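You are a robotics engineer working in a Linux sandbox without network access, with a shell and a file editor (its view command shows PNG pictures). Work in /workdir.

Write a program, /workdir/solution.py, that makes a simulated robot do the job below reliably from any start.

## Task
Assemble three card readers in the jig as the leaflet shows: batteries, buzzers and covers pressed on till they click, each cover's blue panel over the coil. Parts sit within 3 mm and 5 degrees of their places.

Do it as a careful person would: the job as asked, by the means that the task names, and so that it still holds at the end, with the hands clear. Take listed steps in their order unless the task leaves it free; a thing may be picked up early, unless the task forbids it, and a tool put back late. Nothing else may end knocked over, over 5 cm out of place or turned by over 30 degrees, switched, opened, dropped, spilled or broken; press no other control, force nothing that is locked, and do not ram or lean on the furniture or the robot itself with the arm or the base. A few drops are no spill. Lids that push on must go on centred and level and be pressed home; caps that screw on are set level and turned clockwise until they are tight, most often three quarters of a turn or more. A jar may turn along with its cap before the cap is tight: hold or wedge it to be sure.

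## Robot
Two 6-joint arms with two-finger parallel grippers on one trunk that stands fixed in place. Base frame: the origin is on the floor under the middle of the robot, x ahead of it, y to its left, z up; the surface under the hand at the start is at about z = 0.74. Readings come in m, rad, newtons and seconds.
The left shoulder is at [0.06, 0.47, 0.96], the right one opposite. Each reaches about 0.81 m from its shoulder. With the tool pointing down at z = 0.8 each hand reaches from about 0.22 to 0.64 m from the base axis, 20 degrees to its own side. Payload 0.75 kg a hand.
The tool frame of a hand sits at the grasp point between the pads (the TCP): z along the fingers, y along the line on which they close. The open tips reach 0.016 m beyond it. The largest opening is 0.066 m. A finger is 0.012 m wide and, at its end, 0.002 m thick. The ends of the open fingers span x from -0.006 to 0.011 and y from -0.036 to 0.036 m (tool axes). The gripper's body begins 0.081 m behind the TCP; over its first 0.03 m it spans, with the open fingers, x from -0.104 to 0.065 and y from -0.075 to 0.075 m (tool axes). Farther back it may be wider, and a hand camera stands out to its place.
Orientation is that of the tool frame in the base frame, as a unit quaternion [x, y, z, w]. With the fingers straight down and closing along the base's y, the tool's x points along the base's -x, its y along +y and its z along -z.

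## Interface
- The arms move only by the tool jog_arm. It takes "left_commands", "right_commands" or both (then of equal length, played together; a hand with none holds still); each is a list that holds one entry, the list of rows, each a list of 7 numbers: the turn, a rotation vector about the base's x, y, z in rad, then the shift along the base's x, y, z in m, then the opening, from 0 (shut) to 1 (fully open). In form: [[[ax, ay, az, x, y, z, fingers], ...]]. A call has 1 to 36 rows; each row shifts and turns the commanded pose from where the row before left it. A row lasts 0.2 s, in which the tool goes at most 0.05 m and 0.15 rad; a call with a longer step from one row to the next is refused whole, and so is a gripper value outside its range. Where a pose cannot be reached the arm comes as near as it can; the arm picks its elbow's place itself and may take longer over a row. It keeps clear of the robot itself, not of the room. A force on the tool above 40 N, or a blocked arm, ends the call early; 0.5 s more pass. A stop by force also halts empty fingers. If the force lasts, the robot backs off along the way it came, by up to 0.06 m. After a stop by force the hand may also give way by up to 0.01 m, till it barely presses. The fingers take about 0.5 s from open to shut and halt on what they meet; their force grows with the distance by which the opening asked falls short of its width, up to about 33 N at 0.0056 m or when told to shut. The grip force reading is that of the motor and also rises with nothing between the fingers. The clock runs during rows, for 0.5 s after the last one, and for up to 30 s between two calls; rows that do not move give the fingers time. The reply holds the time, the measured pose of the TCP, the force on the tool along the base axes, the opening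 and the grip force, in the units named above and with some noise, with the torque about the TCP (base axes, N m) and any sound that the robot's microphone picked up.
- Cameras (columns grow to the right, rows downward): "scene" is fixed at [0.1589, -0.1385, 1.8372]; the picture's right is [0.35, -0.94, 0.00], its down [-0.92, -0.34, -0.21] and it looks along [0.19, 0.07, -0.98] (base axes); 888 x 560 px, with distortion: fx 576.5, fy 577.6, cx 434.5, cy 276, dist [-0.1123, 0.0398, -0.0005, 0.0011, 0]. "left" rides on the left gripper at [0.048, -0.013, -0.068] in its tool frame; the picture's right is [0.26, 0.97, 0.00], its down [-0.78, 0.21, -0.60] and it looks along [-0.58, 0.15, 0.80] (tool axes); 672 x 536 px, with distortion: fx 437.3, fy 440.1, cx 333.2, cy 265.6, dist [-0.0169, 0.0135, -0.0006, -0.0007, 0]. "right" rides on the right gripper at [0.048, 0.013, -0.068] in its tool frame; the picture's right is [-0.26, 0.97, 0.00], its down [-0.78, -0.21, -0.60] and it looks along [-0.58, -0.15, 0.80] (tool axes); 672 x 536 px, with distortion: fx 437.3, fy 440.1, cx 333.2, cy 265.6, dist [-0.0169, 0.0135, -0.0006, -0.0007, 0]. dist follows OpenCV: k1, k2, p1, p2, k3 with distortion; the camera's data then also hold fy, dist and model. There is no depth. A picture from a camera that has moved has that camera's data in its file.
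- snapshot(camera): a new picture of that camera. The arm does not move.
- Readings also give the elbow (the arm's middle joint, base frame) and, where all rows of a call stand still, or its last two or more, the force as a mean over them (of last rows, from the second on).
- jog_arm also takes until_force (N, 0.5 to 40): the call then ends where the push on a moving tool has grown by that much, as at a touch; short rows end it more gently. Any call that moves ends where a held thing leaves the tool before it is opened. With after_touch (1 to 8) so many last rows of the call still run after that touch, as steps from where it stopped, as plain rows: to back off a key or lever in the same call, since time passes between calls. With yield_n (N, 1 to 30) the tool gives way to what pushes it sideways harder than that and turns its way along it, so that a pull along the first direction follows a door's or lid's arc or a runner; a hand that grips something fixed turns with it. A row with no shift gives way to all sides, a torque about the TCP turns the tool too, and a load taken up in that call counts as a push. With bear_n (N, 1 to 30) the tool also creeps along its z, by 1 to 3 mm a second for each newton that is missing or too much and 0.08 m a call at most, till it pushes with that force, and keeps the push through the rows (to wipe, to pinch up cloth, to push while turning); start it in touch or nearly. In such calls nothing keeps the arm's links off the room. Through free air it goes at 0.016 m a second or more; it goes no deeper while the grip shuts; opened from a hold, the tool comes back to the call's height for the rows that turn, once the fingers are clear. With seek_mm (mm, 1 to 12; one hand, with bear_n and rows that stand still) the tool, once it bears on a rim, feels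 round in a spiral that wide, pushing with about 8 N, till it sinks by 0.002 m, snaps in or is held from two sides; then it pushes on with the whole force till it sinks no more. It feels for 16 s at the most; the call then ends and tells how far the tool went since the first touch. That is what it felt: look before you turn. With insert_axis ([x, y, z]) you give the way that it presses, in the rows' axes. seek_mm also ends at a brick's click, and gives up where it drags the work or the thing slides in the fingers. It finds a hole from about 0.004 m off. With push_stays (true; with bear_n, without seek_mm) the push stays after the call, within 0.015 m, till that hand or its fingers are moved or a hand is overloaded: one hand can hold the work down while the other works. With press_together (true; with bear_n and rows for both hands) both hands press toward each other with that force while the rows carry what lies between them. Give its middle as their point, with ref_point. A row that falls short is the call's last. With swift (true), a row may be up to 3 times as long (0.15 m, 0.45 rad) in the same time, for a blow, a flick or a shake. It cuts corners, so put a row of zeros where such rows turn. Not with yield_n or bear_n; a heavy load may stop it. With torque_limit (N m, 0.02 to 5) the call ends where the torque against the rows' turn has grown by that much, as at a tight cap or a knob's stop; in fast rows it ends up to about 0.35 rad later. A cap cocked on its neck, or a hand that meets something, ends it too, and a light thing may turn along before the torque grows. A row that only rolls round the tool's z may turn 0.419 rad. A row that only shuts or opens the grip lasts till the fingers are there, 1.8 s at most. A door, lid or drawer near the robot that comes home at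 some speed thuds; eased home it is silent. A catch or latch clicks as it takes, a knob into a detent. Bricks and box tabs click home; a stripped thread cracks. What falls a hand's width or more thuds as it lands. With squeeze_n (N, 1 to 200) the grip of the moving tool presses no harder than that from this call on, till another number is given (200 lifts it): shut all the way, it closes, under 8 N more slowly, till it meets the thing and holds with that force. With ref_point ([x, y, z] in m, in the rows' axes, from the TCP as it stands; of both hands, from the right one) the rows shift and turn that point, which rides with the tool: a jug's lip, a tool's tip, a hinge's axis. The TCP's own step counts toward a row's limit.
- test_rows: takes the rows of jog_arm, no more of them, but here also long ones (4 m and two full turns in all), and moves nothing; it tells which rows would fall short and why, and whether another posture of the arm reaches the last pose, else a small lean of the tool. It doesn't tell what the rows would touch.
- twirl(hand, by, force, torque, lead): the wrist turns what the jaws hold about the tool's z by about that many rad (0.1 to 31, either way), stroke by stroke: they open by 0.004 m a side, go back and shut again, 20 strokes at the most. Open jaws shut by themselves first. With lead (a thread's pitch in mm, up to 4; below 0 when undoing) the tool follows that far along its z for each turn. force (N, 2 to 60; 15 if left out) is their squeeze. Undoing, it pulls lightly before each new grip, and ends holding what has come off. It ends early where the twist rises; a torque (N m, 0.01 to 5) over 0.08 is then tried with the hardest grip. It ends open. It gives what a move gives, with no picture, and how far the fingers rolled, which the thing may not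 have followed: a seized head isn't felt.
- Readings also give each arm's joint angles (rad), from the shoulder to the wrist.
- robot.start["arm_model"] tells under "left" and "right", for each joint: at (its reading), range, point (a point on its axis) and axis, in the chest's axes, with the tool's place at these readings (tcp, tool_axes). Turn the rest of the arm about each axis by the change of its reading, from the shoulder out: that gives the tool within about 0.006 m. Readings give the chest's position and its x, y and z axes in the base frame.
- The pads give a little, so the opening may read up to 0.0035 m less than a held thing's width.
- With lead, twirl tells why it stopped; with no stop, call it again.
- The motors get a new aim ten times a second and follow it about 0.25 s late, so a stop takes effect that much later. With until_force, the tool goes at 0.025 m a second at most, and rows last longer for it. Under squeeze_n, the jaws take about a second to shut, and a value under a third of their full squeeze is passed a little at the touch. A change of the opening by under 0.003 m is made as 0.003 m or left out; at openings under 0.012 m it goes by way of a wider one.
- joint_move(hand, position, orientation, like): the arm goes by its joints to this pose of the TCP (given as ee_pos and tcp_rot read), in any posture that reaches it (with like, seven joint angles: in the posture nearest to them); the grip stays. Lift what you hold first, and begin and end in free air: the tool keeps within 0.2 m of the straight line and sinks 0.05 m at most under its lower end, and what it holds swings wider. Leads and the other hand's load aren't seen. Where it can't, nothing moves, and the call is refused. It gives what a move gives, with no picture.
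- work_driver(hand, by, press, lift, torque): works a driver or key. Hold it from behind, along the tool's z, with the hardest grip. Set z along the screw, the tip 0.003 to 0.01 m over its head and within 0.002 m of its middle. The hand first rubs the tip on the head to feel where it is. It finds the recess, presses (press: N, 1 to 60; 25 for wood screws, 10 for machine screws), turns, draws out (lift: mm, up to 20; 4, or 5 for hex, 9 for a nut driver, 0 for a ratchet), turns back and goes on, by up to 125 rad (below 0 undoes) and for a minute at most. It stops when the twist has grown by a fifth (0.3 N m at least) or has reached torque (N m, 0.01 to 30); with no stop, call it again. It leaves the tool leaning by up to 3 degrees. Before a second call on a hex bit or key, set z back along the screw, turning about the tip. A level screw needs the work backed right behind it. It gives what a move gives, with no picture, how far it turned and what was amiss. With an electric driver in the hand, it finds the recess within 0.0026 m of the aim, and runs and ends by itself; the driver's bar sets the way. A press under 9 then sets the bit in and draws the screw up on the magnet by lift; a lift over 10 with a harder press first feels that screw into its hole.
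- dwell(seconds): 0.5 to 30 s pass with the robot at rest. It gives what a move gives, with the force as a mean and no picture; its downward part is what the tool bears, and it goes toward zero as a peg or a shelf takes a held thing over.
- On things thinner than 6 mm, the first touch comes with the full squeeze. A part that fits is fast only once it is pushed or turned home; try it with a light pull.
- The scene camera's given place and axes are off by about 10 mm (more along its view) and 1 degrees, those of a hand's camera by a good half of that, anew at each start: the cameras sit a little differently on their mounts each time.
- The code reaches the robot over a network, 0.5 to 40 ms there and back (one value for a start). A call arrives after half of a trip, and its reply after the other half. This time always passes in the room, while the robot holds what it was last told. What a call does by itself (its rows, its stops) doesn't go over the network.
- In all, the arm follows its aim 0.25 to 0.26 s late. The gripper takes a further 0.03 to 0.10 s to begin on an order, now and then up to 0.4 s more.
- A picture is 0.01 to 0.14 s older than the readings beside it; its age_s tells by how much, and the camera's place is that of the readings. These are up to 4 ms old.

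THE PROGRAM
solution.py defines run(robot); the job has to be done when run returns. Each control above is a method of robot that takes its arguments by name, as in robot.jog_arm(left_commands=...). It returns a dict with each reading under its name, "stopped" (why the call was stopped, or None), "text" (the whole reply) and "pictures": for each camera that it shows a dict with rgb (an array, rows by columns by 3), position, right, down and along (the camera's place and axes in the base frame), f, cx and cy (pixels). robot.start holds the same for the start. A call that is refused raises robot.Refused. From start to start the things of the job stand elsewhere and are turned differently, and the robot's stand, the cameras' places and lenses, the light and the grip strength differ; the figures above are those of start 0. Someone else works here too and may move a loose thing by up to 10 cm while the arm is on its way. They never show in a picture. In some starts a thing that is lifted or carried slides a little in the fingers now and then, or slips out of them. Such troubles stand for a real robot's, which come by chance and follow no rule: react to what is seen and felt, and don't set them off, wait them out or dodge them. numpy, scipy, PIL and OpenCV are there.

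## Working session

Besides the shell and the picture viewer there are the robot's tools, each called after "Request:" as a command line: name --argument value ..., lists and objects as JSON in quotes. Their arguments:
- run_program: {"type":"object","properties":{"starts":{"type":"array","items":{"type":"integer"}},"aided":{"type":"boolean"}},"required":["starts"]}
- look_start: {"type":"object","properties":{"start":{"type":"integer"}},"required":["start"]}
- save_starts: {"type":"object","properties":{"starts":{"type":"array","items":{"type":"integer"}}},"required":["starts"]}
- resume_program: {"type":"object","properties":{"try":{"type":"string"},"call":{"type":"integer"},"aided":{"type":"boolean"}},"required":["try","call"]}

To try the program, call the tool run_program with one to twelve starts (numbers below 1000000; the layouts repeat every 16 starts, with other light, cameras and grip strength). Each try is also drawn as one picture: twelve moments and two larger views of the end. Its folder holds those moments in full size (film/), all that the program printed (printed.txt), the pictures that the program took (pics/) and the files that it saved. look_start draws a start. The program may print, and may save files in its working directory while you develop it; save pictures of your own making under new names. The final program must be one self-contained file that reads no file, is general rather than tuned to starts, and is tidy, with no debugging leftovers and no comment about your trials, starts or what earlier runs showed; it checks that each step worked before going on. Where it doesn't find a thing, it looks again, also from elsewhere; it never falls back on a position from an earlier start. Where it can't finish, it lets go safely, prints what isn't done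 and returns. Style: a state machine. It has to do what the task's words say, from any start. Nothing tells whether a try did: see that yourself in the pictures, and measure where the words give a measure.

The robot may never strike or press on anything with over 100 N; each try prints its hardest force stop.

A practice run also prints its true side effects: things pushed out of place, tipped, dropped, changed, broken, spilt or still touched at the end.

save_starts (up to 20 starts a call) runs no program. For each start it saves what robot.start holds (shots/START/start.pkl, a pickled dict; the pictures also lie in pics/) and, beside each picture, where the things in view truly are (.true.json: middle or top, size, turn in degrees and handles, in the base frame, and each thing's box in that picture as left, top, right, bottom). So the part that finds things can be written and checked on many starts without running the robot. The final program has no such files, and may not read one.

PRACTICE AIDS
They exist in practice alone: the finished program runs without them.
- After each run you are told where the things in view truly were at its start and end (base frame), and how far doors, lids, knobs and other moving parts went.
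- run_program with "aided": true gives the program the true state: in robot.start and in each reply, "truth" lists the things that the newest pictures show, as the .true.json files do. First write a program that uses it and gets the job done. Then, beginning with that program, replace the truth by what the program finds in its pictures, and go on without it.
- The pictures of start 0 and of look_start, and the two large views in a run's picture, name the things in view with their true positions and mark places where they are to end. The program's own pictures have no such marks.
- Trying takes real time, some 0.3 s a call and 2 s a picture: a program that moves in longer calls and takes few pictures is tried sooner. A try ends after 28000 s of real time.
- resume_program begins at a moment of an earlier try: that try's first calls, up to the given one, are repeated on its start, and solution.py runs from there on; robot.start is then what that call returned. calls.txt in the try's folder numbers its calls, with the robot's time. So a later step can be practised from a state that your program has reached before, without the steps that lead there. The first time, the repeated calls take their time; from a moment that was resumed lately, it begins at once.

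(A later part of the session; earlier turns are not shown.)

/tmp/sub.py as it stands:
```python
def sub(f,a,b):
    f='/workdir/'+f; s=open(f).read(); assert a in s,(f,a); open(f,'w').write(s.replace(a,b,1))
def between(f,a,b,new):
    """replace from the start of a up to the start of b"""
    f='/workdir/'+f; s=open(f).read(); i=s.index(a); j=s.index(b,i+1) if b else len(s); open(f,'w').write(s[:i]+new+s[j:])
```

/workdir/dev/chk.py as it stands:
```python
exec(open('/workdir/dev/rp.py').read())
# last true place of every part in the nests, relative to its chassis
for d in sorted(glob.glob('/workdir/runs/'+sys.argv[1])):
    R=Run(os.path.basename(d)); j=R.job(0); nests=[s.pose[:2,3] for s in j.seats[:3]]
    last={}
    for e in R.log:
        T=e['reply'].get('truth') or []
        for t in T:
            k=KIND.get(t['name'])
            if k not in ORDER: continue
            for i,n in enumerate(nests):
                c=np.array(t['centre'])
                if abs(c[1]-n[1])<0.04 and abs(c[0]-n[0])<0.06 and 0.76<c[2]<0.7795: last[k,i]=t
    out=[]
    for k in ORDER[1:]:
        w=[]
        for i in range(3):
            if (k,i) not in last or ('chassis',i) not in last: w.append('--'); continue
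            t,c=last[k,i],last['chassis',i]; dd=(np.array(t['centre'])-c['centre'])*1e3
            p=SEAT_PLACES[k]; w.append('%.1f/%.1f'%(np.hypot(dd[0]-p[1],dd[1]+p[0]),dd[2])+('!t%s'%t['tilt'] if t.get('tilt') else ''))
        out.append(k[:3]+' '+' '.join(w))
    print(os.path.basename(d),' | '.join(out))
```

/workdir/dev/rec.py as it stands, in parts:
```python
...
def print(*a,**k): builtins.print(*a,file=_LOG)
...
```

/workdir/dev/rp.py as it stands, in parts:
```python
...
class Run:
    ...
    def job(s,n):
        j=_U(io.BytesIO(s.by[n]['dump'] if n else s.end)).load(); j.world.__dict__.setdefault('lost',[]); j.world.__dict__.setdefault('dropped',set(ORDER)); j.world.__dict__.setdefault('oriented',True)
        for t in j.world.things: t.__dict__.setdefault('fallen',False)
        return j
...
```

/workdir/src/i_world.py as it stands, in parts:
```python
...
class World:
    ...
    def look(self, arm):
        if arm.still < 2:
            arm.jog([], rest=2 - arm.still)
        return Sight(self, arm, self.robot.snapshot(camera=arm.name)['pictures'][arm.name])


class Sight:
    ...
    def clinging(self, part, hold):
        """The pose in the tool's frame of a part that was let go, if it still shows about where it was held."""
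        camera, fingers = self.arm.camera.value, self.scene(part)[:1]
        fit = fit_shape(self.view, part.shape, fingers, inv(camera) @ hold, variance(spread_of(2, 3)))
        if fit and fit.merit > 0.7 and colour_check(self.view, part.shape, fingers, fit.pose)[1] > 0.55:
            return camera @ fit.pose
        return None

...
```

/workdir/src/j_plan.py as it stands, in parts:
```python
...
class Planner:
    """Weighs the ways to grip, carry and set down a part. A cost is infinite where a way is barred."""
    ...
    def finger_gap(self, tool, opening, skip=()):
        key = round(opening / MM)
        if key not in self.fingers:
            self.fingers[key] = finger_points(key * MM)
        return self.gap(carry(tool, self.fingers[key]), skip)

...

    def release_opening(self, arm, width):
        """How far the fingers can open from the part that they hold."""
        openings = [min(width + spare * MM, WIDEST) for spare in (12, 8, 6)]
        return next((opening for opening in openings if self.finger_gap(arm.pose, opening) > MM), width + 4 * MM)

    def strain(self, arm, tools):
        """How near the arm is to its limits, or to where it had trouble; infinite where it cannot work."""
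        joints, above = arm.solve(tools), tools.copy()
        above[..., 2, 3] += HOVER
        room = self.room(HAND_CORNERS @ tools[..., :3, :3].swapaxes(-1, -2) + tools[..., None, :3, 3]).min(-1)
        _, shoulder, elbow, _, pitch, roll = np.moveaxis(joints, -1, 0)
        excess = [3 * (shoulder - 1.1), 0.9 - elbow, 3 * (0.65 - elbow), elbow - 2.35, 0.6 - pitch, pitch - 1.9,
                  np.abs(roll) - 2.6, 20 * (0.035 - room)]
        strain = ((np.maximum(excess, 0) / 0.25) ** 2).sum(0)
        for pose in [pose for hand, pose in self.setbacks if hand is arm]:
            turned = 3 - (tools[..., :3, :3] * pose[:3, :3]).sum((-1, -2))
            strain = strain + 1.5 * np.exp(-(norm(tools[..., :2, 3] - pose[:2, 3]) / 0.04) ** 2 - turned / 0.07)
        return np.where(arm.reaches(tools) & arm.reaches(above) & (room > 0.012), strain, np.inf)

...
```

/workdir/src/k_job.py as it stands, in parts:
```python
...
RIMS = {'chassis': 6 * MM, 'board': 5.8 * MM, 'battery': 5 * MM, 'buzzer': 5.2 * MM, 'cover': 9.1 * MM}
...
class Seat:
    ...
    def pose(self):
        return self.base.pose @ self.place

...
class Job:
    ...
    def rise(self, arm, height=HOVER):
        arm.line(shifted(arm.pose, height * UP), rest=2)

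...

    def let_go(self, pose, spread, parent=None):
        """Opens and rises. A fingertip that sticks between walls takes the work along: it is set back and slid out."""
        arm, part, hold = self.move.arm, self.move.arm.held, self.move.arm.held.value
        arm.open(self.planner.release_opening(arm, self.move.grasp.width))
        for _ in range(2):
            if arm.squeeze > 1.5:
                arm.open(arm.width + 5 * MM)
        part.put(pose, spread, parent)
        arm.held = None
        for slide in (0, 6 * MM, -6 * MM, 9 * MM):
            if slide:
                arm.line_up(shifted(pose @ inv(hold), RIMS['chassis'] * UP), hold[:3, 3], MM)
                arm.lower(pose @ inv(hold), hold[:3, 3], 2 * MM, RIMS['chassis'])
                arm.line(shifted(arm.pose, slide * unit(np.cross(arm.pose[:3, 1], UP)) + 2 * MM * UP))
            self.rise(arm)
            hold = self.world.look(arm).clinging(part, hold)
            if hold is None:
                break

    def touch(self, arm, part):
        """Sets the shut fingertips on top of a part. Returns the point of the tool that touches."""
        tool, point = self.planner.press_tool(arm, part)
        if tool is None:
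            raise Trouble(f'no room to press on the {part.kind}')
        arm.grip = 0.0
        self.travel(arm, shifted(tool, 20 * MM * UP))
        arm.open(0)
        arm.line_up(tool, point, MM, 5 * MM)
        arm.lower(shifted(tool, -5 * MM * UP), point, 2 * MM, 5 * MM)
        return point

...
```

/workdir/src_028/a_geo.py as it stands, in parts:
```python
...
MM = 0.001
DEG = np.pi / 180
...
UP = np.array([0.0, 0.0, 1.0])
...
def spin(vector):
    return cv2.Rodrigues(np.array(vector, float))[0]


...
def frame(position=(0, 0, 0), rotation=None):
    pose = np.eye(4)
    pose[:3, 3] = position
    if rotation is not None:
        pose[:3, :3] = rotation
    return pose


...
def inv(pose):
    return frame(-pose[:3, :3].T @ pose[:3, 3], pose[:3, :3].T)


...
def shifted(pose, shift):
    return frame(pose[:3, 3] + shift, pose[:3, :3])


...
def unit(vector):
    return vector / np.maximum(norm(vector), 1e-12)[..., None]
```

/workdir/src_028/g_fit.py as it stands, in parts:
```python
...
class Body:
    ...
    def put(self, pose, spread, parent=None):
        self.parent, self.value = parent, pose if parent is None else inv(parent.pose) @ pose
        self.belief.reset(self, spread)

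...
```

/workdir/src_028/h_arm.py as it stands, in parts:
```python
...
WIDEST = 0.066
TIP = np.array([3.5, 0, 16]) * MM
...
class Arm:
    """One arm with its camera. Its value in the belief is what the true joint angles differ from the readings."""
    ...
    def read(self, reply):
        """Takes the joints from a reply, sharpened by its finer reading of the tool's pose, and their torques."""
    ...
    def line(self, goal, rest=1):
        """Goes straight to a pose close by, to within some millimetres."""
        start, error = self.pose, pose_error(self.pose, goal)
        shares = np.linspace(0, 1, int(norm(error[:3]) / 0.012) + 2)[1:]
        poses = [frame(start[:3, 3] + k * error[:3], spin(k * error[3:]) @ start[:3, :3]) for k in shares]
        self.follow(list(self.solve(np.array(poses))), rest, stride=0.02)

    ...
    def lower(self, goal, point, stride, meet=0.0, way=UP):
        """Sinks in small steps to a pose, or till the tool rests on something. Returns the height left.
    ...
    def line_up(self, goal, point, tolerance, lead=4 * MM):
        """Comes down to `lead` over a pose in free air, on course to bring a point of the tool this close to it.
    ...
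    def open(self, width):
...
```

```bash
cd /workdir && ./pl 031_start181 | head -60 | cut -c1-170; cat > dev/w5.py <<'E'
import pickle,sys,numpy as np
d=pickle.load(open(f'runs/{sys.argv[1]}/log.pkl','rb'))
for e in d['log']:
    r=e['reply']
    ch=[np.round(t['centre'],4).tolist() for t in r.get('truth',[]) if 'chassis' in t['name'] and abs(t['centre'][1])<0.03]
    print(e['n'],e['kind'],r.get('left_gripper_width'),r.get('left_grip_force'),r.get('left_ee_pos'),r.get('left_force'),ch if e['kind']=='snapshot' else '')
E
python3 dev/w5.py 031_start181
```

```text
 release 0.036000000000000004
 line [0.3 0.4 -0.1 -0.2 -0.1 0.5]
 clinging True
 line [1.5 0.1 2.4 -0.2 -0.5 0.0]
 lower 1 h-0.2 [0.4 -0.7 0.2 -0.3 -0.5 0.1]
 lower 8 h1.8 [-1.2 1.0 -1.7 0.1 -0.0 0.1]
 line [1.4 4.3 -4.0 -0.1 0.4 1.1]
 line [-0.5 0.7 -0.5 -0.2 -0.1 0.4]
 clinging True
 line [-2.4 1.0 -7.0 -0.2 -0.0 -0.1]
 lower 13 h0.7 [-5.1 4.3 -0.7 0.8 1.1 0.0]
 line [1.6 -1.1 3.7 -0.1 -0.1 0.4]
 lower 1 h-0.8 [1.8 -0.9 0.8 -0.2 -0.2 0.5]
 line [1.0 0.2 1.2 -0.3 -0.4 0.5]
 lower 2 h-1.2 [1.8 0.4 1.2 -0.3 -0.3 0.8]
 lower 3 h7.8 [1.0 0.7 -7.8 -0.3 -0.2 1.1]
 line [-3.1 -2.5 -0.2 -0.5 -0.1 0.0]
 line [-1.8 1.6 -1.2 -0.3 -0.1 0.3]
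 clinging True
 line [0.7 -0.2 1.6 -0.4 -0.5 0.1]
 lower 2 h-0.1 [-0.1 -0.1 0.1 -0.3 -0.3 0.4]
 lower 7 h2.9 [-0.6 1.5 -2.8 -0.1 -0.5 0.4]
 line [1.3 6.4 -4.5 0.2 0.2 0.6]
 line [-2.4 0.8 -1.9 -0.1 -0.1 0.3]
 clinging False
[#511 585s] INSPECT 
 unseen #512 chas(507,-7)
 unseen #512 batt(478,6)
 unseen #512 jig(506,-97)
 unseen #512 chas(507,-7)
 unseen #512 boar(530,-7)
 unseen #512 batt(478,6)
 look #512 l: 
 offset [-0.0 0.0 0.0 0.0 -0.0 0.0]
[#512 585s] FINISH 
[#513 591s] REPORT 
Not done: the buzzer of reader 1, the buzzer of reader 2, the buzzer of reader 3, the cover of reader 1, the cover of reader 2, the cover of reader 3
END t=591 calls=513 cpu=4
454 jog_arm 0.0359 0.5 [0.4778, 0.0232, 0.817] [2.9, -2.2, -6.7] 
455 snapshot None None None None [[0.506, 0.001, 0.8]]
456 jog_arm 0.0361 0.3 [0.4788, 0.0215, 0.8069] [-9.0, 9.6, 1.2] 
457 jog_arm 0.0361 0.4 [0.4782, 0.0219, 0.7939] [1.3, -2.0, 2.2] 
458 jog_arm 0.0361 0.2 [0.479, 0.0229, 0.7921] [0.2, -0.7, 2.9] 
459 jog_arm 0.0361 0.0 [0.4791, 0.0229, 0.7903] [-2.8, 3.0, 2.9] 
460 jog_arm 0.0361 0.4 [0.479, 0.0223, 0.7884] [1.9, -2.3, 3.0] 
461 jog_arm 0.0361 0.4 [0.4788, 0.0225, 0.787] [1.6, -2.4, 2.7] 
462 jog_arm 0.0359 0.6 [0.4793, 0.022, 0.7866] [0.7, -1.7, 5.1] 
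463 jog_arm 0.0361 1.0 [0.4792, 0.0222, 0.7838] [-4.7, 5.8, 4.8] 
464 jog_arm 0.0363 1.1 [0.4797, 0.0219, 0.7841] [-1.5, 2.4, 5.1] 
465 jog_arm 0.0361 0.9 [0.48, 0.0217, 0.784] [0.2, -0.8, 5.7] 
466 jog_arm 0.0361 1.3 [0.48, 0.0216, 0.7839] [-3.1, 3.8, 5.2] 
467 jog_arm 0.0361 1.2 [0.4775, 0.0242, 0.7869] [13.4, -14.0, -3.6] 
468 jog_arm 0.0361 0.4 [0.4774, 0.0243, 0.8193] [1.9, -1.3, -5.6] 
469 snapshot None None None None [[0.505, 0.002, 0.802]]
470 jog_arm 0.0361 0.2 [0.4823, 0.0213, 0.8084] [-11.6, 10.1, 0.3] 
471 jog_arm 0.0361 0.6 [0.4822, 0.0211, 0.8034] [10.5, -8.9, -2.9] 
472 jog_arm 0.0361 0.7 [0.4787, 0.0227, 0.7959] [14.0, -13.3, -4.3] 
473 jog_arm 0.0361 0.3 [0.4797, 0.0218, 0.7969] [-4.4, 3.0, -2.1] 
474 jog_arm 0.0361 0.7 [0.4808, 0.0204, 0.7988] [-2.6, 3.0, 0.2] 
475 jog_arm 0.0363 1.6 [0.4796, 0.0218, 0.7946] [9.3, -9.0, -2.7] 
476 jog_arm 0.0363 1.5 [0.48, 0.0216, 0.7948] [-7.1, 5.8, -0.3] 
477 jog_arm 0.0363 1.7 [0.4806, 0.0211, 0.7952] [-0.9, 1.2, 0.4] 
478 jog_arm 0.0363 1.7 [0.4808, 0.021, 0.7953] [-8.3, 8.1, 0.8] 
479 jog_arm 0.0361 1.0 [0.4812, 0.0207, 0.7954] [-3.4, 3.9, 0.8] 
480 jog_arm 0.0361 1.2 [0.4822, 0.0206, 0.7957] [-3.8, 4.2, 1.0] 
481 jog_arm 0.0361 1.2 [0.4825, 0.0203, 0.7958] [-2.7, 2.1, 1.4] 
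482 jog_arm 0.0361 1.2 [0.4831, 0.02, 0.7941] [-5.9, 4.7, 2.9] 
483 jog_arm 0.0361 0.9 [0.4838, 0.0185, 0.7933] [-9.9, 9.8, 2.4] 
484 jog_arm 0.0361 0.8 [0.484, 0.0183, 0.793] [-5.1, 3.8, 3.1] 
485 jog_arm 0.0361 1.0 [0.4805, 0.0206, 0.8036] [1.8, -1.7, -5.8] 
486 jog_arm 0.0363 0.9 [0.4782, 0.0231, 0.7928] [2.8, -1.8, 2.3] 
487 jog_arm 0.0363 1.4 [0.4776, 0.0233, 0.791] [-2.1, 2.1, 3.3] 
488 jog_arm 0.0363 1.6 [0.4803, 0.0203, 0.8072] [5.6, -4.0, -5.4] 
489 jog_arm 0.0363 1.0 [0.4789, 0.022, 0.7954] [-0.1, -1.3, 2.3] 
490 jog_arm 0.0363 0.6 [0.4786, 0.0219, 0.7932] [-2.9, 2.0, 3.8] 
491 jog_arm 0.0363 0.6 [0.4779, 0.0219, 0.7913] [1.2, -2.2, 3.4] 
492 jog_arm 0.0363 1.4 [0.4779, 0.0219, 0.7909] [-2.7, 3.5, 5.8] 
493 jog_arm 0.0363 0.8 [0.4782, 0.0219, 0.7903] [-4.5, 4.3, 7.9] 
494 jog_arm 0.0363 0.9 [0.4783, 0.0219, 0.7902] [-6.8, 5.4, 4.1] 
495 jog_arm 0.0361 1.1 [0.4801, 0.0193, 0.7908] [-11.2, 12.6, 2.4] 
496 jog_arm 0.0363 0.7 [0.4811, 0.0185, 0.8252] [1.2, -1.5, -4.8] 
497 snapshot None None None None [[0.509, -0.003, 0.805]]
498 jog_arm 0.0363 0.8 [0.4804, 0.0228, 0.8061] [0.0, 0.4, 2.6] 
499 jog_arm 0.0363 1.1 [0.4794, 0.0237, 0.7949] [1.4, -0.5, 3.0] 
500 jog_arm 0.0363 1.0 [0.4799, 0.0241, 0.7935] [1.2, -1.1, 2.2] 
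501 jog_arm 0.0363 1.2 [0.48, 0.0239, 0.7924] [-2.8, 2.2, 2.7] 
502 jog_arm 0.0363 1.4 [0.4795, 0.0239, 0.7893] [-8.2, 8.0, 4.0] 
503 jog_arm 0.0363 1.4 [0.4804, 0.0235, 0.7887] [0.2, -1.2, 3.8] 
504 jog_arm 0.0363 1.4 [0.4804, 0.0231, 0.7874] [-10.1, 9.3, 4.0] 
505 jog_arm 0.0363 1.6 [0.4802, 0.0233, 0.7864] [-3.2, 2.7, 4.8] 
506 jog_arm 0.0363 1.1 [0.4805, 0.0228, 0.7857] [-11.3, 10.4, 5.9] 
507 jog_arm 0.0363 1.4 [0.4804, 0.0227, 0.7853] [-7.1, 7.3, 7.5] 
508 jog_arm 0.0363 1.7 [0.4802, 0.0226, 0.7852] [-12.7, 10.0, 3.1] 
509 jog_arm 0.0365 1.9 [0.4777, 0.0261, 0.7889] [12.3, -13.3, -4.9] 
510 jog_arm 0.0361 0.3 [0.4788, 0.0263, 0.8231] [4.2, -3.9, -7.2] 
511 snapshot None None None None [[0.509, 0.008, 0.8]]
512 snapshot None None None None [[0.509, 0.008, 0.8]]
513 jog_arm 0.0361 0.7 [0.2723, 0.4759, 0.9702] [7.0, -1.4, -0.7] 
```

```bash
cd /workdir && cat dev/w2.py; cat > dev/w6.py <<'E'
exec(open('/workdir/dev/rp.py').read())
from multiprocessing import Pool
def one(d):
    name=os.path.basename(d); R=Run(name); out=[]
    for a,b in zip(R.snaps,R.snaps[1:]):
        if (R.by[a]['state'],R.by[b]['state'])!=('insert','inspect'): continue
        try: j=R.job(a)
        except Exception: continue
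        m=j.move
        if m.part.kind!='battery': continue
        snap=any('snap' in str(R.by[k]['reply'].get('heard')) for k in range(a,b))
        first=a
        while R.by[first-1]['state']=='insert': first-=1
        out.append((round(m.grasp.width*1e3),snap,b-first,np.degrees(np.arcsin(-m.grasp.held[2,0])),name,b))
    return out
ds=[d for p in sys.argv[1:] for d in sorted(glob.glob(f'/workdir/runs/{p}_*'))]
with Pool(2) as P: res=sum(P.map(one,ds,1),[])
for w in (18,32):
    v=[r for r in res if r[0]==w]; print(w,len(v),'snap at once',np.mean([r[1] for r in v]).round(2),'calls',np.percentile([r[2] for r in v],[50,90,100]),'|pitch|',np.percentile([abs(r[3]) for r in v],[50,90]))
    print([ (r[4],r[5],round(r[3])) for r in v if not r[1]])
E
python3 dev/w6.py 021 022 023 024 025 026 028
```

```text
exec(open('/workdir/dev/rp.py').read())
from multiprocessing import Pool
def one(d):
    name=os.path.basename(d); R=Run(name); out=[]; L=R.log; i=0
    while i<len(L):
        if L[i]['state']!='insert': i+=1; continue
        k=i
        while k<len(L) and L[k]['state']=='insert': k+=1
        snaps=[e['n'] for e in L[i:k] if e['kind']=='snapshot']; m=k
        while m<len(L) and L[m]['state'] in('inspect','press'): m+=1
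        if snaps:
            j=R.job(snaps[-1]); mv=j.move; p=mv.part
            if p.kind in SMALL and isinstance(p.parent,Arm):
                tip=carry(inv(p.value),finger_points(mv.grasp.width))[:,2].min()
                out.append((p.kind,round(mv.grasp.width*1e3),tip*1e3,180-tilt_of(inv(p.value))/DEG,any('snap' in str(e['reply'].get('heard')) for e in L[i:k]),any(e['state']=='press' for e in L[k:m]),any('snap' in str(e['reply'].get('heard')) for e in L[k:m]),len(snaps),m-k,name,snaps[-1]))
        i=k
    return out
ds=[d for p in sys.argv[1:] for d in sorted(glob.glob(f'/workdir/runs/{p}_*'))]
with Pool(2) as P: res=sum(P.map(one,ds,1),[])
for key in sorted({r[:2] for r in res}):
    v=[r for r in res if r[:2]==key]; t=np.array([r[2] for r in v])
    print(key,len(v),'tip',np.percentile(t,[0,2,10,25,50,75,90,100]).round(1),'lean',np.percentile([r[3] for r in v],[10,50,90]).round(),'held click %.2f'%np.mean([r[4] for r in v]),'pressed',sum(r[5] for r in v),'ok',sum(r[5] and r[6] for r in v),'retries',sum(r[7]>2 for r in v))
    for r in v:
        if r[2]<5.8 or not r[4]: print('    tip %.1f lean %.0f'%r[2:4],*r[4:])
18 20 snap at once 0.5 calls [20. 35. 75.] |pitch| [25. 35.]
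[('021_start107', 751, -40), ('021_start107', 879, -25), ('021_start107', 986, -25), ('021_start107', 1099, 25), ('021_start107', 1462, 25), ('021_start107', 1874, 30), ('021_start107', 1986, 25), ('021_start107', 2086, 25), ('025_start148', 580, 35), ('026_start164', 603, 35)]
32 212 snap at once 0.96 calls [21. 28. 43.] |pitch| [ 5. 25.]
[('021_start107', 667, -25), ('021_start107', 1222, -30), ('021_start107', 1334, -30), ('021_start107', 1644, -25), ('021_start107', 1761, -30), ('021_start110', 614, -15), ('023_start135', 510, -20), ('025_start156', 509, 0), ('026_start163', 448, -15)]
```

```bash
cd /workdir && cat > /tmp/e4.py <<'E'
exec(open('dev/sub.py').read())
between('src/k_job.py','    def let_go(','    def touch(','''    def let_go(self, pose, spread, parent=None):
        """Opens the fingers and rises. Between walls they only loosen at first, for a tip may wedge there."""
        arm, part, width = self.move.arm, self.move.arm.held, self.move.grasp.width
        hold, opening = part.value, self.planner.release_opening(arm, width)
        arm.open(opening or width + 2 * MM)
        for _ in range(2):
            if arm.squeeze > 1.5:
                arm.open(arm.width + 3 * MM)
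        part.put(pose, spread, parent)
        arm.held = None
        if opening is None:
            self.rise(arm, 4 * MM)
            arm.open(width + 6 * MM)
        for rocking in (4 * DEG, 7 * DEG, 10 * DEG, None):
            self.rise(arm)
            hold = self.world.look(arm).clinging(part, hold)
            if hold is None or rocking is None:
                break
            self.work_loose(arm, pose @ inv(hold), rocking)

    def work_loose(self, arm, tool, angle):
        """Sets back what hangs from a fingertip, and rocks the hand."""
        arm.line_up(shifted(tool, RIMS['chassis'] * UP), TIP, MM)
        arm.lower(shifted(tool, 2 * MM * UP), TIP, 2 * MM, RIMS['chassis'])
        tips, axis = arm.pose @ frame(TIP), unit(np.cross(arm.pose[:3, 1], UP))
        for turn in (angle, -angle, angle, -angle, 0):
            arm.line(frame(tips[:3, 3], spin(turn * axis) @ tips[:3, :3]) @ frame(-TIP))

''')
between('src/j_plan.py','    def release_opening(','    def strain(','''    def release_opening(self, arm, width):
        """How far the fingers can open from the part that they hold, or None if walls stand close by."""
        openings = [min(width + spare * MM, WIDEST) for spare in (12, 8, 6)]
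        return next((opening for opening in openings if self.finger_gap(arm.pose, opening) > MM), None)

''')
E
python3 /tmp/e4.py; cat >> /tmp/up181.py <<'E'
Planner.release_opening=lambda s,a,w:0.036
E
python3 build.py resume=028_start181:454:_rest /tmp/up181.py
```

```text
built 2719 lines
```

Request:
resume_program --try "028_start181" --call 464 --aided true

```text
start 181: the program ran to its end; ended at 616 s after 76 calls; force stops 0; side effects: cr base1 is still touched; cr cell2 is still touched; picture: runs/032_start181/film.png
truly, at the start (base frame, m): reader chassis middle [0.29, 0.105, 0.749], turned -2.0 degrees; reader board middle [0.362, 0.231, 0.756], turned -98.0 degrees; reader chassis middle [0.396, 0.386, 0.749], turned 109.0 degrees; reader board middle [0.363, 0.15, 0.756], turned -88.0 degrees; reader chassis middle [0.535, 0.257, 0.749], turned -128.0 degrees; reader board middle [0.363, 0.072, 0.756], turned -86.0 degrees; battery pack middle [0.296, -0.105, 0.747], turned 92.0 degrees; buzzer middle [0.585, -0.302, 0.747], turned -30.0 degrees; reader cover middle [0.507, -0.288, 0.75], turned -29.0 degrees; battery pack middle [0.331, -0.182, 0.747], turned -68.0 degrees; buzzer middle [0.487, -0.519, 0.747], turned -47.0 degrees; reader cover middle [0.424, -0.4, 0.75], turned -92.0 degrees; battery pack middle [0.467, 0.101, 0.747], turned -139.0 degrees; buzzer middle [0.402, -0.115, 0.747], turned -145.0 degrees; reader cover middle [0.612, -0.465, 0.75], turned -80.0 degrees; leaflet middle [0.687, -0.097, 0.887], turned -90.0 degrees
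truly, at the end (base frame, m): reader chassis middle [0.509, -0.089, 0.766], turned -90.0 degrees; reader board middle [0.53, -0.179, 0.774], turned -90.0 degrees; reader chassis middle [0.264, 0.445, 0.941], turned -174.0 degrees; reader board middle [0.263, 0.423, 0.947], turned -174.0 degrees; reader chassis middle [0.508, -0.18, 0.766], turned -90.0 degrees; reader board middle [0.531, -0.089, 0.774], turned -90.0 degrees; battery pack middle [0.478, -0.167, 0.774], turned 90.0 degrees; buzzer middle [0.585, -0.302, 0.747], turned -30.0 degrees; reader cover middle [0.507, -0.288, 0.75], turned -29.0 degrees; battery pack middle [0.479, -0.077, 0.774], turned -90.0 degrees; buzzer middle [0.487, -0.519, 0.747], turned -47.0 degrees; reader cover middle [0.424, -0.4, 0.75], turned -92.0 degrees; battery pack middle [0.27, 0.475, 0.954], turned 4.0 degrees; buzzer middle [0.402, -0.115, 0.747], turned -145.0 degrees; reader cover middle [0.612, -0.465, 0.75], turned -80.0 degrees
Not done: the buzzer of reader 1, the buzzer of reader 2, the buzzer of reader 3, the cover of reader 1, the c
END t=616 calls=529 cpu=4
```

```bash
cd /workdir && ./pl 032_start181 | head -60 | cut -c1-170; python3 dev/w5.py 032_start181
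```

```text
 line [1.8 1.0 -0.7 -0.3 -0.3 0.6]
 clinging True
 line [-0.9 0.7 -5.4 -0.2 -0.0 -0.0]
 lower 3 h0.6 [-0.2 -1.0 -0.6 0.2 0.1 0.3]
 lower 7 h0.6 [-0.8 0.8 -0.6 0.7 0.8 0.5]
 line [-1.3 0.4 -2.4 0.2 0.2 0.3]
 line [1.2 -0.4 3.8 -0.6 -0.3 0.4]
 line [-1.2 2.5 -3.3 0.5 0.6 0.4]
 line [1.2 -0.1 3.3 -0.5 -0.3 0.6]
 line [0.2 0.6 1.6 -0.0 -0.2 0.2]
 line [1.3 0.6 3.2 -0.3 -0.1 0.5]
 clinging True
 line [2.1 -0.6 4.4 -0.3 -0.4 0.3]
 lower 1 h-2.4 [1.5 -0.9 2.4 -0.4 -0.4 0.6]
 line [0.1 0.3 -1.9 -0.0 -0.1 0.4]
 lower 3 h-0.7 [0.2 2.5 0.7 -0.0 -0.1 0.2]
 lower 7 h0.4 [-0.8 1.8 -0.4 -0.3 -0.3 0.7]
 line [-1.8 2.6 -7.9 0.3 0.6 -0.0]
 #492 None ['heard: pop']
 line [-0.5 -0.5 1.9 -0.3 -0.2 0.1]
 line [-3.0 2.6 -8.2 0.7 0.8 0.2]
 line [-0.3 -0.6 1.8 -0.4 -0.5 0.4]
 line [-1.8 0.4 -1.7 -0.2 -0.1 0.4]
 line [-1.8 1.9 1.2 -0.2 -0.2 0.5]
 clinging True
 line [0.7 -0.2 4.7 -0.5 -0.3 0.4]
 lower 2 h-1.9 [0.7 -0.3 1.9 -0.6 -0.4 0.6]
 line [-0.4 0.8 -3.0 -0.2 -0.0 0.3]
 lower 9 h-0.8 [-1.3 1.8 0.8 0.5 0.7 0.3]
 line [0.7 -0.6 1.1 -0.3 -0.3 0.3]
 lower 1 h0.4 [0.5 -0.4 -0.4 -0.3 -0.2 0.5]
 lower 5 h1.5 [-1.1 1.1 -1.2 -0.1 -0.3 0.1]
 line [0.6 -0.9 -46.7 0.9 1.4 0.3]
 line [-1.1 -0.0 -2.4 -0.3 -0.4 0.1]
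 line [0.8 -1.2 -44.4 0.8 1.3 0.1]
 line [-2.0 -0.1 -2.9 -0.1 -0.3 0.1]
 line [-3.9 0.9 -3.2 0.3 0.3 0.1]
 line [-0.5 1.8 -0.4 -0.1 -0.2 0.6]
 clinging True
[#527 610s] INSPECT 
 unseen #528 chas(507,-7)
 unseen #528 jig(506,-97)
 unseen #528 chas(507,-7)
 unseen #528 boar(530,-7)
 look #528 l: batt q0.63 s1
 offset [3.2 4.0 -1.1 -5.0 -2.0 -0.5]
[#528 610s] FINISH 
[#529 616s] REPORT 
Not done: the buzzer of reader 1, the buzzer of reader 2, the buzzer of reader 3, the cover of reader 1, the cover of reader 2, the cover of reader 3
END t=616 calls=529 cpu=4
454 jog_arm 0.0359 0.1 [0.4784, 0.0226, 0.7845] [-3.6, 3.6, -0.8] 
455 jog_arm 0.0361 1.0 [0.477, 0.0225, 0.8186] [2.1, -1.8, -6.3] 
456 snapshot None None None None [[0.506, 0.0, 0.801]]
457 jog_arm 0.0361 0.4 [0.4807, 0.0204, 0.8057] [-10.1, 9.7, 1.1] 
458 jog_arm 0.0361 0.6 [0.4804, 0.0214, 0.8017] [6.4, -6.1, -0.5] 
459 jog_arm 0.0361 0.5 [0.4791, 0.0215, 0.7981] [6.1, -6.4, -0.2] 
460 jog_arm 0.0361 0.7 [0.477, 0.0219, 0.7931] [6.9, -7.3, -1.2] 
461 jog_arm 0.0361 0.8 [0.4793, 0.0232, 0.7928] [5.4, -5.5, -0.1] 
462 jog_arm 0.0361 1.1 [0.4789, 0.0231, 0.7908] [5.7, -4.4, 0.0] 
463 jog_arm 0.0361 0.4 [0.4783, 0.0217, 0.79] [3.0, -2.9, 1.5] 
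464 jog_arm 0.0361 0.7 [0.4776, 0.0222, 0.788] [3.6, -2.9, 0.4] 
465 jog_arm 0.0361 0.5 [0.4788, 0.0225, 0.7868] [-1.1, -0.1, 2.3] 
466 jog_arm 0.0359 0.4 [0.4787, 0.0222, 0.7854] [-7.9, 7.7, 3.9] 
467 jog_arm 0.0359 0.1 [0.4792, 0.0217, 0.7851] [0.3, 0.7, 4.9] 
468 jog_arm 0.0359 0.1 [0.4792, 0.0217, 0.7847] [-5.8, 5.8, 3.5] 
469 jog_arm 0.0361 0.0 [0.4819, 0.0222, 0.7885] [-12.4, 11.4, 6.9] 
470 jog_arm 0.0361 0.4 [0.4775, 0.0221, 0.7827] [10.3, -8.3, -4.6] 
471 jog_arm 0.0365 1.9 [0.4817, 0.0202, 0.7893] [-10.8, 9.7, 5.9] 
472 jog_arm 0.0361 0.5 [0.4776, 0.0219, 0.7832] [13.2, -11.6, -5.1] 
473 jog_arm 0.0361 0.5 [0.4794, 0.0216, 0.7846] [-10.9, 9.4, 1.6] 
474 jog_arm 0.0361 0.7 [0.479, 0.0215, 0.818] [2.2, -1.6, -6.0] 
475 snapshot None None None None [[0.508, -0.001, 0.8]]
476 jog_arm 0.0361 0.7 [0.4801, 0.0221, 0.8036] [-11.6, 10.3, 1.1] 
477 jog_arm 0.0361 0.6 [0.478, 0.0234, 0.7923] [-0.8, -0.3, 2.6] 
478 jog_arm 0.0361 0.3 [0.4782, 0.024, 0.7889] [-11.0, 9.2, 2.3] 
479 jog_arm 0.0361 0.4 [0.4808, 0.0216, 0.8068] [1.7, -2.0, -6.0] 
480 jog_arm 0.0361 0.8 [0.4799, 0.0225, 0.7985] [3.9, -4.1, 1.2] 
481 jog_arm 0.0361 1.3 [0.4811, 0.0241, 0.7951] [-8.3, 7.4, 2.1] 
482 jog_arm 0.0361 0.8 [0.4809, 0.0231, 0.7938] [-1.5, 3.3, 2.0] 
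483 jog_arm 0.0361 0.7 [0.4795, 0.0205, 0.7918] [-11.5, 10.1, 1.5] 
484 jog_arm 0.0361 1.0 [0.4799, 0.0215, 0.7902] [-7.4, 7.6, 3.0] 
485 jog_arm 0.0361 0.6 [0.4813, 0.0213, 0.79] [-3.4, 3.2, 3.2] 
486 jog_arm 0.0361 0.7 [0.4811, 0.0214, 0.7884] [-8.1, 7.9, 4.0] 
487 jog_arm 0.0361 0.2 [0.4806, 0.0214, 0.7869] [-9.7, 8.1, 2.6] 
488 jog_arm 0.0361 0.5 [0.4808, 0.0213, 0.7861] [-16.5, 13.7, 5.7] 
489 jog_arm 0.0359 0.5 [0.4808, 0.0214, 0.7857] [-11.2, 9.5, 6.4] 
490 jog_arm 0.0361 0.4 [0.4803, 0.0215, 0.785] [-9.8, 6.9, 5.8] 
491 jog_arm 0.0363 1.5 [0.4831, 0.02, 0.7925] [2.4, -0.8, 2.2] 
492 jog_arm 0.0359 0.0 [0.4781, 0.022, 0.7834] [12.9, -12.0, -4.2] 
493 jog_arm 0.0359 0.2 [0.4843, 0.0201, 0.7926] [-8.2, 6.4, 2.1] 
494 jog_arm 0.0361 0.1 [0.478, 0.0221, 0.7835] [13.9, -11.4, -4.8] 
495 jog_arm 0.0359 0.1 [0.4813, 0.0218, 0.7868] [-14.1, 12.6, 5.5] 
496 jog_arm 0.0361 0.8 [0.4827, 0.0205, 0.8206] [2.0, -1.6, -5.8] 
497 snapshot None None None None [[0.51, -0.002, 0.801]]
498 jog_arm 0.0361 0.4 [0.4808, 0.0223, 0.805] [14.9, -13.8, -3.5] 
499 jog_arm 0.0361 0.4 [0.4794, 0.0233, 0.7911] [-8.9, 8.5, 1.6] 
500 jog_arm 0.0361 0.3 [0.4794, 0.0233, 0.791] [-4.0, 3.8, 3.2] 
501 jog_arm 0.0359 0.3 [0.4791, 0.0238, 0.7882] [-5.2, 4.7, 3.2] 
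502 jog_arm 0.0361 0.4 [0.482, 0.0211, 0.8079] [9.6, -9.1, -4.5] 
503 jog_arm 0.0361 0.7 [0.4804, 0.0224, 0.7987] [12.9, -11.8, -2.7] 
504 jog_arm 0.0361 1.0 [0.4805, 0.0227, 0.7964] [11.9, -11.8, -2.3] 
505 jog_arm 0.0361 0.0 [0.4813, 0.0222, 0.7973] [-6.2, 6.7, -1.0] 
506 jog_arm 0.0361 0.1 [0.4828, 0.0226, 0.798] [0.7, -0.6, -0.3] 
507 jog_arm 0.0361 0.6 [0.4814, 0.0236, 0.7931] [11.2, -9.4, -2.7] 
508 jog_arm 0.0361 0.1 [0.4811, 0.021, 0.7952] [-7.9, 6.7, -1.3] 
509 jog_arm 0.0361 0.4 [0.4811, 0.0208, 0.7954] [-6.9, 6.6, -0.1] 
510 jog_arm 0.0361 0.5 [0.4821, 0.0204, 0.7964] [-10.2, 9.3, 1.5] 
511 jog_arm 0.0361 0.0 [0.4818, 0.0209, 0.7933] [3.8, -4.6, -0.1] 
512 jog_arm 0.0359 0.4 [0.4807, 0.0216, 0.7907] [6.2, -6.1, -0.1] 
513 jog_arm 0.0361 1.0 [0.4804, 0.0219, 0.8062] [1.7, -1.8, -5.9] 
514 jog_arm 0.0361 1.3 [0.4793, 0.0237, 0.7946] [2.4, -1.0, 2.1] 
515 jog_arm 0.0361 0.5 [0.4792, 0.0238, 0.7922] [-1.7, 0.9, 1.7] 
516 jog_arm 0.0359 0.5 [0.4788, 0.0239, 0.789] [-10.2, 8.5, 4.7] 
517 jog_arm 0.0359 0.0 [0.4788, 0.0228, 0.7885] [-9.9, 10.0, 6.5] 
518 jog_arm 0.0359 0.4 [0.4799, 0.0224, 0.7861] [-8.4, 9.5, 5.9] 
519 jog_arm 0.0359 0.1 [0.4804, 0.0225, 0.7852] [-13.5, 12.2, 7.1] 
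520 jog_arm 0.0359 0.0 [0.4804, 0.0226, 0.7849] [-2.3, 1.2, 2.5] 
521 jog_arm 0.0361 0.7 [0.4811, 0.0245, 0.8291] [1.1, -2.1, -0.9] 
522 jog_arm 0.0361 0.4 [0.4774, 0.0223, 0.7858] [12.2, -10.9, -2.9] 
523 jog_arm 0.0361 0.3 [0.4809, 0.0248, 0.8269] [2.9, -2.9, -1.5] 
524 jog_arm 0.0361 1.2 [0.4783, 0.0224, 0.7862] [10.0, -9.9, -2.8] 
525 jog_arm 0.0359 0.6 [0.4826, 0.0225, 0.7864] [-11.4, 9.8, 3.7] 
526 jog_arm 0.0361 0.5 [0.4819, 0.0214, 0.8201] [2.1, -2.2, -6.0] 
527 snapshot None None None None [[0.51, -0.002, 0.801]]
528 snapshot None None None None [[0.51, -0.002, 0.801]]
529 jog_arm 0.0361 1.0 [0.274, 0.4775, 0.9705] [6.0, 0.5, -0.1] 
```

```bash
cd /workdir && grep -h -o "heard: [a-z, ]*" runs/02[1-8]*/log.txt | sort | uniq -c; grep -l "heard: pop" runs/02[1-8]*/log.txt; cat > /tmp/e5.py <<'E'
exec(open('dev/sub.py').read())
between('src/k_job.py','    def let_go(','    def touch(','''    def let_go(self, pose, spread, parent=None):
        """Opens the fingers and rises. Work that clings to them is set back, gripped and let go once more."""
        arm, part, width = self.move.arm, self.move.arm.held, self.move.grasp.width
        hold, opening = part.value, self.planner.release_opening(arm, width)
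        for attempt in range(3):
            if attempt:
                arm.line_up(shifted(pose @ inv(hold), RIMS['chassis'] * UP), hold[:3, 3], MM)
                arm.lower(pose @ inv(hold), hold[:3, 3], 2 * MM, RIMS['chassis'])
                arm.open(0)
            # Between walls the fingers only loosen till they are higher up, or a tip may jam there.
            arm.open(opening or width + 2 * MM)
            for _ in range(2):
                if arm.squeeze > 1.5:
                    arm.open(arm.width + 3 * MM)
            part.put(pose, spread, parent)
            arm.held = None
            if opening is None:
                self.rise(arm, 4 * MM)
                arm.open(width + 6 * MM)
            self.rise(arm)
            hold = self.world.look(arm).clinging(part, hold)
            if hold is None:
                break

''')
E
python3 /tmp/e5.py; sed -i '/^Planner.release_opening/d' /tmp/up181.py; cat >> /tmp/up181.py <<'E'
_op=Arm.open; _on=[0]
Arm.open=lambda s,w:(_on.__setitem__(0,1) if w==0 else None, _op(s,w) if _on[0] else None)[1]
E
python3 build.py resume=028_start181:454:_rest /tmp/up181.py
```

```text
      5 heard: pop
    625 heard: snap
      7 heard: thud
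runs/021_start107/log.txt
runs/025_start155/log.txt
runs/026_start161/log.txt
runs/028_start172/log.txt
runs/028_start181/log.txt
built 2716 lines
```

Request:
resume_program --try "028_start181" --call 464 --aided true

```text
start 181: the program ran to its end; ended at 571 s after 23 calls; force stops 0; side effects: none; picture: runs/033_start181/film.png
truly, at the start (base frame, m): reader chassis middle [0.29, 0.105, 0.749], turned -2.0 degrees; reader board middle [0.362, 0.231, 0.756], turned -98.0 degrees; reader chassis middle [0.396, 0.386, 0.749], turned 109.0 degrees; reader board middle [0.363, 0.15, 0.756], turned -88.0 degrees; reader chassis middle [0.535, 0.257, 0.749], turned -128.0 degrees; reader board middle [0.363, 0.072, 0.756], turned -86.0 degrees; battery pack middle [0.296, -0.105, 0.747], turned 92.0 degrees; buzzer middle [0.585, -0.302, 0.747], turned -30.0 degrees; reader cover middle [0.507, -0.288, 0.75], turned -29.0 degrees; battery pack middle [0.331, -0.182, 0.747], turned -68.0 degrees; buzzer middle [0.487, -0.519, 0.747], turned -47.0 degrees; reader cover middle [0.424, -0.4, 0.75], turned -92.0 degrees; battery pack middle [0.467, 0.101, 0.747], turned -139.0 degrees; buzzer middle [0.402, -0.115, 0.747], turned -145.0 degrees; reader cover middle [0.612, -0.465, 0.75], turned -80.0 degrees; leaflet middle [0.687, -0.097, 0.887], turned -90.0 degrees
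truly, at the end (base frame, m): reader chassis middle [0.509, -0.089, 0.766], turned -90.0 degrees; reader board middle [0.53, -0.179, 0.774], turned -90.0 degrees; reader chassis middle [0.518, 0.062, 0.759], turned -16.0 degrees; reader board middle [0.529, 0.083, 0.767], turned 1.0 degrees; reader chassis middle [0.508, -0.18, 0.766], turned -90.0 degrees; reader board middle [0.531, -0.089, 0.774], turned -90.0 degrees; battery pack middle [0.478, -0.167, 0.774], turned 90.0 degrees; buzzer middle [0.585, -0.302, 0.747], turned -30.0 degrees; reader cover middle [0.507, -0.288, 0.75], turned -29.0 degrees; battery pack middle [0.479, -0.077, 0.774], turned -90.0 degrees; buzzer middle [0.487, -0.519, 0.747], turned -47.0 degrees; reader cover middle [0.424, -0.4, 0.75], turned -92.0 degrees; battery pack middle [0.431, 0.121, 0.747], turned -123.0 degrees; buzzer middle [0.402, -0.115, 0.747], turned -145.0 degrees; reader cover middle [0.612, -0.465, 0.75], turned -80.0 degrees
Not done: the buzzer of reader 1, the buzzer of reader 2, the buzzer of reader 3, the cover of reader 1, the c
END t=571 calls=476 cpu=4
```

```bash
cd /workdir && ./pl 033_start181 | head -60 | cut -c1-170; python3 dev/w5.py 033_start181 | awk '$2=="snapshot" || $4>3 || $3!=p {print} {p=$3}' | head -40
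```

```text
 release None
 line [-1.2 1.1 -2.2 -0.1 0.0 0.2]
 line [1.2 -0.3 0.3 -0.4 -0.2 0.5]
 clinging True
 line [1.0 0.2 0.9 -0.1 -0.3 0.3]
 lower 1 h0.3 [0.6 -0.3 -0.3 -0.1 -0.3 0.1]
 lower 8 h0.9 [-0.7 0.3 -0.9 -0.2 0.1 0.5]
 #468 None ['heard: pop']
 open 0.0 -> 35.2
 open 34.0 -> 35.6
 #470 None ['heard: snap']
 line [-0.7 1.3 -3.5 -0.0 0.3 0.4]
 line [-0.7 0.2 -2.1 -0.1 0.1 0.3]
 clinging False
[#474 566s] INSPECT 
 unseen #475 chas(507,-7)
 unseen #475 batt(478,6)
 unseen #475 chas(507,-7)
 unseen #475 boar(530,-7)
 unseen #475 batt(477,6)
 look #475 l: jig q0.62 s3
 offset [-0.0 0.0 0.0 -0.0 -0.0 -0.0]
[#475 566s] FINISH 
[#476 571s] REPORT 
Not done: the buzzer of reader 1, the buzzer of reader 2, the buzzer of reader 3, the cover of reader 1, the cover of reader 2, the cover of reader 3
END t=571 calls=476 cpu=4
454 jog_arm 0.0359 0.4 [0.479, 0.0225, 0.7881] [8.9, -7.6, -5.7] 
456 snapshot None None None None [[0.507, 0.002, 0.804]]
457 jog_arm 0.0359 0.3 [0.48, 0.0206, 0.8066] [-9.1, 8.8, 1.5] 
459 jog_arm 0.0361 0.7 [0.4787, 0.0226, 0.7926] [0.5, -0.8, 2.4] 
460 jog_arm 0.0359 0.3 [0.4783, 0.0227, 0.79] [-5.5, 4.8, 3.0] 
464 jog_arm 0.0363 1.2 [0.4791, 0.0224, 0.7834] [-8.7, 8.8, 6.0] 
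468 jog_arm 0.0352 32.5 [0.4799, 0.0224, 0.7835] [2.2, -1.4, 5.2] 
469 jog_arm 0.0356 4.6 [0.4799, 0.0224, 0.7835] [1.7, -1.5, 5.8] 
470 jog_arm 0.0385 0.1 [0.4785, 0.0215, 0.7837] [1.8, -0.9, 6.8] 
473 jog_arm 0.0381 0.8 [0.4786, 0.0212, 0.8255] [2.8, -2.9, -5.0] 
474 snapshot None None None None [[0.511, 0.004, 0.803]]
475 snapshot None None None None [[0.505, 0.029, 0.769]]
476 jog_arm 0.0376 0.1 [0.2726, 0.4785, 0.9692] [5.9, -0.3, -0.2] 
```

```bash
cd /workdir && for r in 025_start155 026_start161 028_start172; do echo == $r; ./pl $r | grep -B12 -A12 "heard: pop" | cut -c1-150; python3 dev/chk.py "$r"; done
```

```text
== 025_start155
[#742 875s] INSERT 
 look #743 r: jig q0.83 s3, chas q0.65 s1, boar q0.97 s1, batt q0.83 s6, batt q0.90 s2, buzz q0.88 s1
 line [2.0 1.5 1.6 0.1 -0.4 0.1]
 lower 1 h-0.3 [0.8 1.9 0.3 0.0 -0.3 0.1]
 look #748 r: jig q0.80 s2, boar q0.98 s1, batt q0.70 s1, batt q0.80 s5
 line [0.5 -0.6 -1.6 -0.1 -0.1 0.1]
 lower 2 h-0.5 [-0.1 0.9 0.5 -0.1 -0.2 0.1]
 lower 7 h1.7 [-0.7 -0.7 -1.8 0.0 -0.0 0.1]
 lean 7 [-0.6 0.3 -0.1] [6.6 6.5 10.7] b8 [0.0 0.0]
 lean 11 [0.1 -0.6 0.1] [5.6 4.6 13.6] b11 [-0.1 0.2]
 #762 None ['heard: snap']
 lean 14 [0.2 -1.2 -0.9] [4.1 5.0 17.3] b14 [-0.5 1.0]
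 #763 None ['heard: pop']
 lean 0 [-0.2 -0.5 0.5] [2.4 2.4 -0.9] b-3 [0.0 0.0]
 line [-0.3 0.1 -1.3 0.1 -0.2 0.2]
[#765 896s] INSPECT 
 look #766 r: chas q0.59 s3, buzz q0.83 s0, jig q0.86 s2, boar q0.99 s1, boar q0.81 s0, batt q0.85 s1, batt q0.87 s1, buzz q0.82 s0
 offset [0.0 0.2 0.3 0.2 0.8 0.1]
[#766 896s] PREVIEW 
 look #768 r: jig q0.77 s1, chas q0.78 s1, boar q0.80 s1, boar q0.56 s0, batt q1.00 s0, buzz q0.86 s0
[#768 906s] APPROACH right cove(499,-428) pitch 0 -> nest 2 cost 0.0
 look #770 r: cove q1.00 s1
[#770 912s] GRIP 
 lower 7 h-0.2 [-0.7 -0.4 0.2 -0.2 0.8 0.5]
 line [1.7 0.8 -1.0 0.1 0.2 -0.1]
025_start155 boa 0.0/8.0 0.0/8.0 1.4/8.0 | bat 0.5/8.0 0.5/8.0 1.2/8.0 | buz 0.5/8.0 0.5/7.0 0.5/7.0 | cov 0.0/11.0 0.0/11.0 0.0/11.0
== 026_start161
 held #595 q0.82 n52 s0 [-0.1 -0.4 -0.3 -0.0 -0.0 0.0]
 look #595 r: buzz q0.82 s0
[#595 684s] BRING 
[#596 689s] INSERT 
 look #597 r: jig q0.88 s2, chas q0.68 s3, boar q0.88 s1, boar q0.69 s3, batt q0.56 s2, batt q0.79 s0, buzz q0.79 s0
 line [0.1 1.2 3.3 0.1 -0.0 0.3]
 lower 1 h-1.1 [0.2 1.1 1.1 0.2 -0.1 0.2]
 look #602 r: jig q0.87 s4, batt q0.55 s0, batt q0.77 s2
 lower 7 h1.5 [0.5 -0.5 -1.6 0.2 -0.2 -0.1]
 lean 7 [0.4 -1.4 -0.4] [-3.3 -5.5 11.4] b10 [0.0 0.0]
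 #611 None ['heard: snap']
 lean 11 [0.5 -1.2 -1.1] [5.3 5.5 15.7] b13 [-0.6 0.5]
 #612 None ['heard: pop']
 lean 0 [-0.6 -0.3 -0.0] [7.9 13.1 -0.1] b-3 [0.0 0.0]
 line [-0.6 -1.0 -1.3 0.2 0.0 -0.1]
[#614 706s] INSPECT 
 look #615 r: chas q0.47 s2, buzz q0.84 s0, jig q0.89 s2, boar q0.90 s1, boar q0.71 s4, batt q0.52 s0, buzz q0.71 s0
 offset [-0.3 -0.3 0.6 0.2 -0.0 0.0]
[#615 706s] PREVIEW 
 look #617 r: jig q0.87 s0, chas q0.48 s1, chas q0.61 s3, boar q0.97 s1, boar q0.85 s0, batt q0.74 s4, buzz q0.88 s0
[#617 711s] APPROACH right cove(325,-104) pitch -20 -> nest 2 cost 0.4
 look #619 r: cove q1.00 s1
[#619 719s] GRIP 
 lower 4 h0.2 [1.0 1.0 -0.2 0.2 0.2 0.1]
 lower 1 h-0.6 [1.1 0.8 0.6 0.1 0.3 0.0]
026_start161 boa 1.0/8.0 0.0/8.0 1.4/8.0 | bat 0.5/8.0 0.5/8.0 0.5/8.0 | buz 0.5/7.0 0.5/8.0 0.5/7.0 | cov 0.0/11.0 0.0/11.0 0.0/11.0
== 028_start172
[#604 703s] BRING 
[#605 705s] INSERT 
 look #606 r: jig q0.68 s3, chas q0.76 s0, chas q0.78 s0, boar q0.83 s1
 line [-0.0 0.6 1.7 0.3 -0.2 -0.0]
 lower 2 h0.5 [-0.4 0.4 -0.5 0.3 -0.2 0.1]
 look #612 r: jig q0.59 s1, chas q0.74 s0, chas q0.71 s0, batt q1.00 s4
 lower 2 h-0.4 [-0.3 0.1 0.4 0.3 -0.2 -0.0]
 lower 7 h1.5 [-0.6 -0.7 -1.6 0.4 -0.3 -0.1]
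 lean 7 [-0.5 0.4 0.0] [2.5 1.3 8.2] b6 [0.0 0.0]
 lean 11 [-0.3 0.2 -0.1] [4.3 3.2 12.8] b10 [-0.1 0.1]
 #624 None ['heard: snap']
 lean 14 [-0.3 0.3 -0.6] [3.4 2.6 17.6] b14 [-0.3 0.3]
 #625 None ['heard: pop']
 lean 0 [-0.6 0.1 0.1] [-1.5 0.3 -1.7] b-4 [0.0 0.0]
 line [-0.1 0.3 -2.2 0.2 0.1 0.2]
[#627 725s] INSPECT 
 unseen #628 buzz(432,-104)
 look #628 r: chas q0.79 s0, buzz q0.80 s0, jig q0.65 s3, chas q0.77 s0, boar q0.79 s2, batt q0.98 s1
 offset [0.3 0.4 0.4 -0.3 0.6 0.0]
[#628 725s] APPROACH right buzz(416,-307) pitch -5 -> nest 0 cost 0.3
 look #630 r: buzz q0.94 s0
[#630 730s] GRIP 
 line [2.0 -1.6 -1.3 -0.1 0.0 -0.1]
 lower 2 h-0.7 [1.2 0.4 0.7 -0.1 -0.1 -0.1]
 lower 1 h-0.2 [0.8 0.3 0.2 -0.1 0.1 0.6]
028_start172 boa 1.4/8.0 1.0/8.0 1.0/8.0 | bat 0.5/8.0 0.5/8.0 0.5/8.0 | buz 0.5/7.0 0.5/7.0 0.5/8.0 | cov 0.0/11.0 0.0/11.0 0.0/11.0
```

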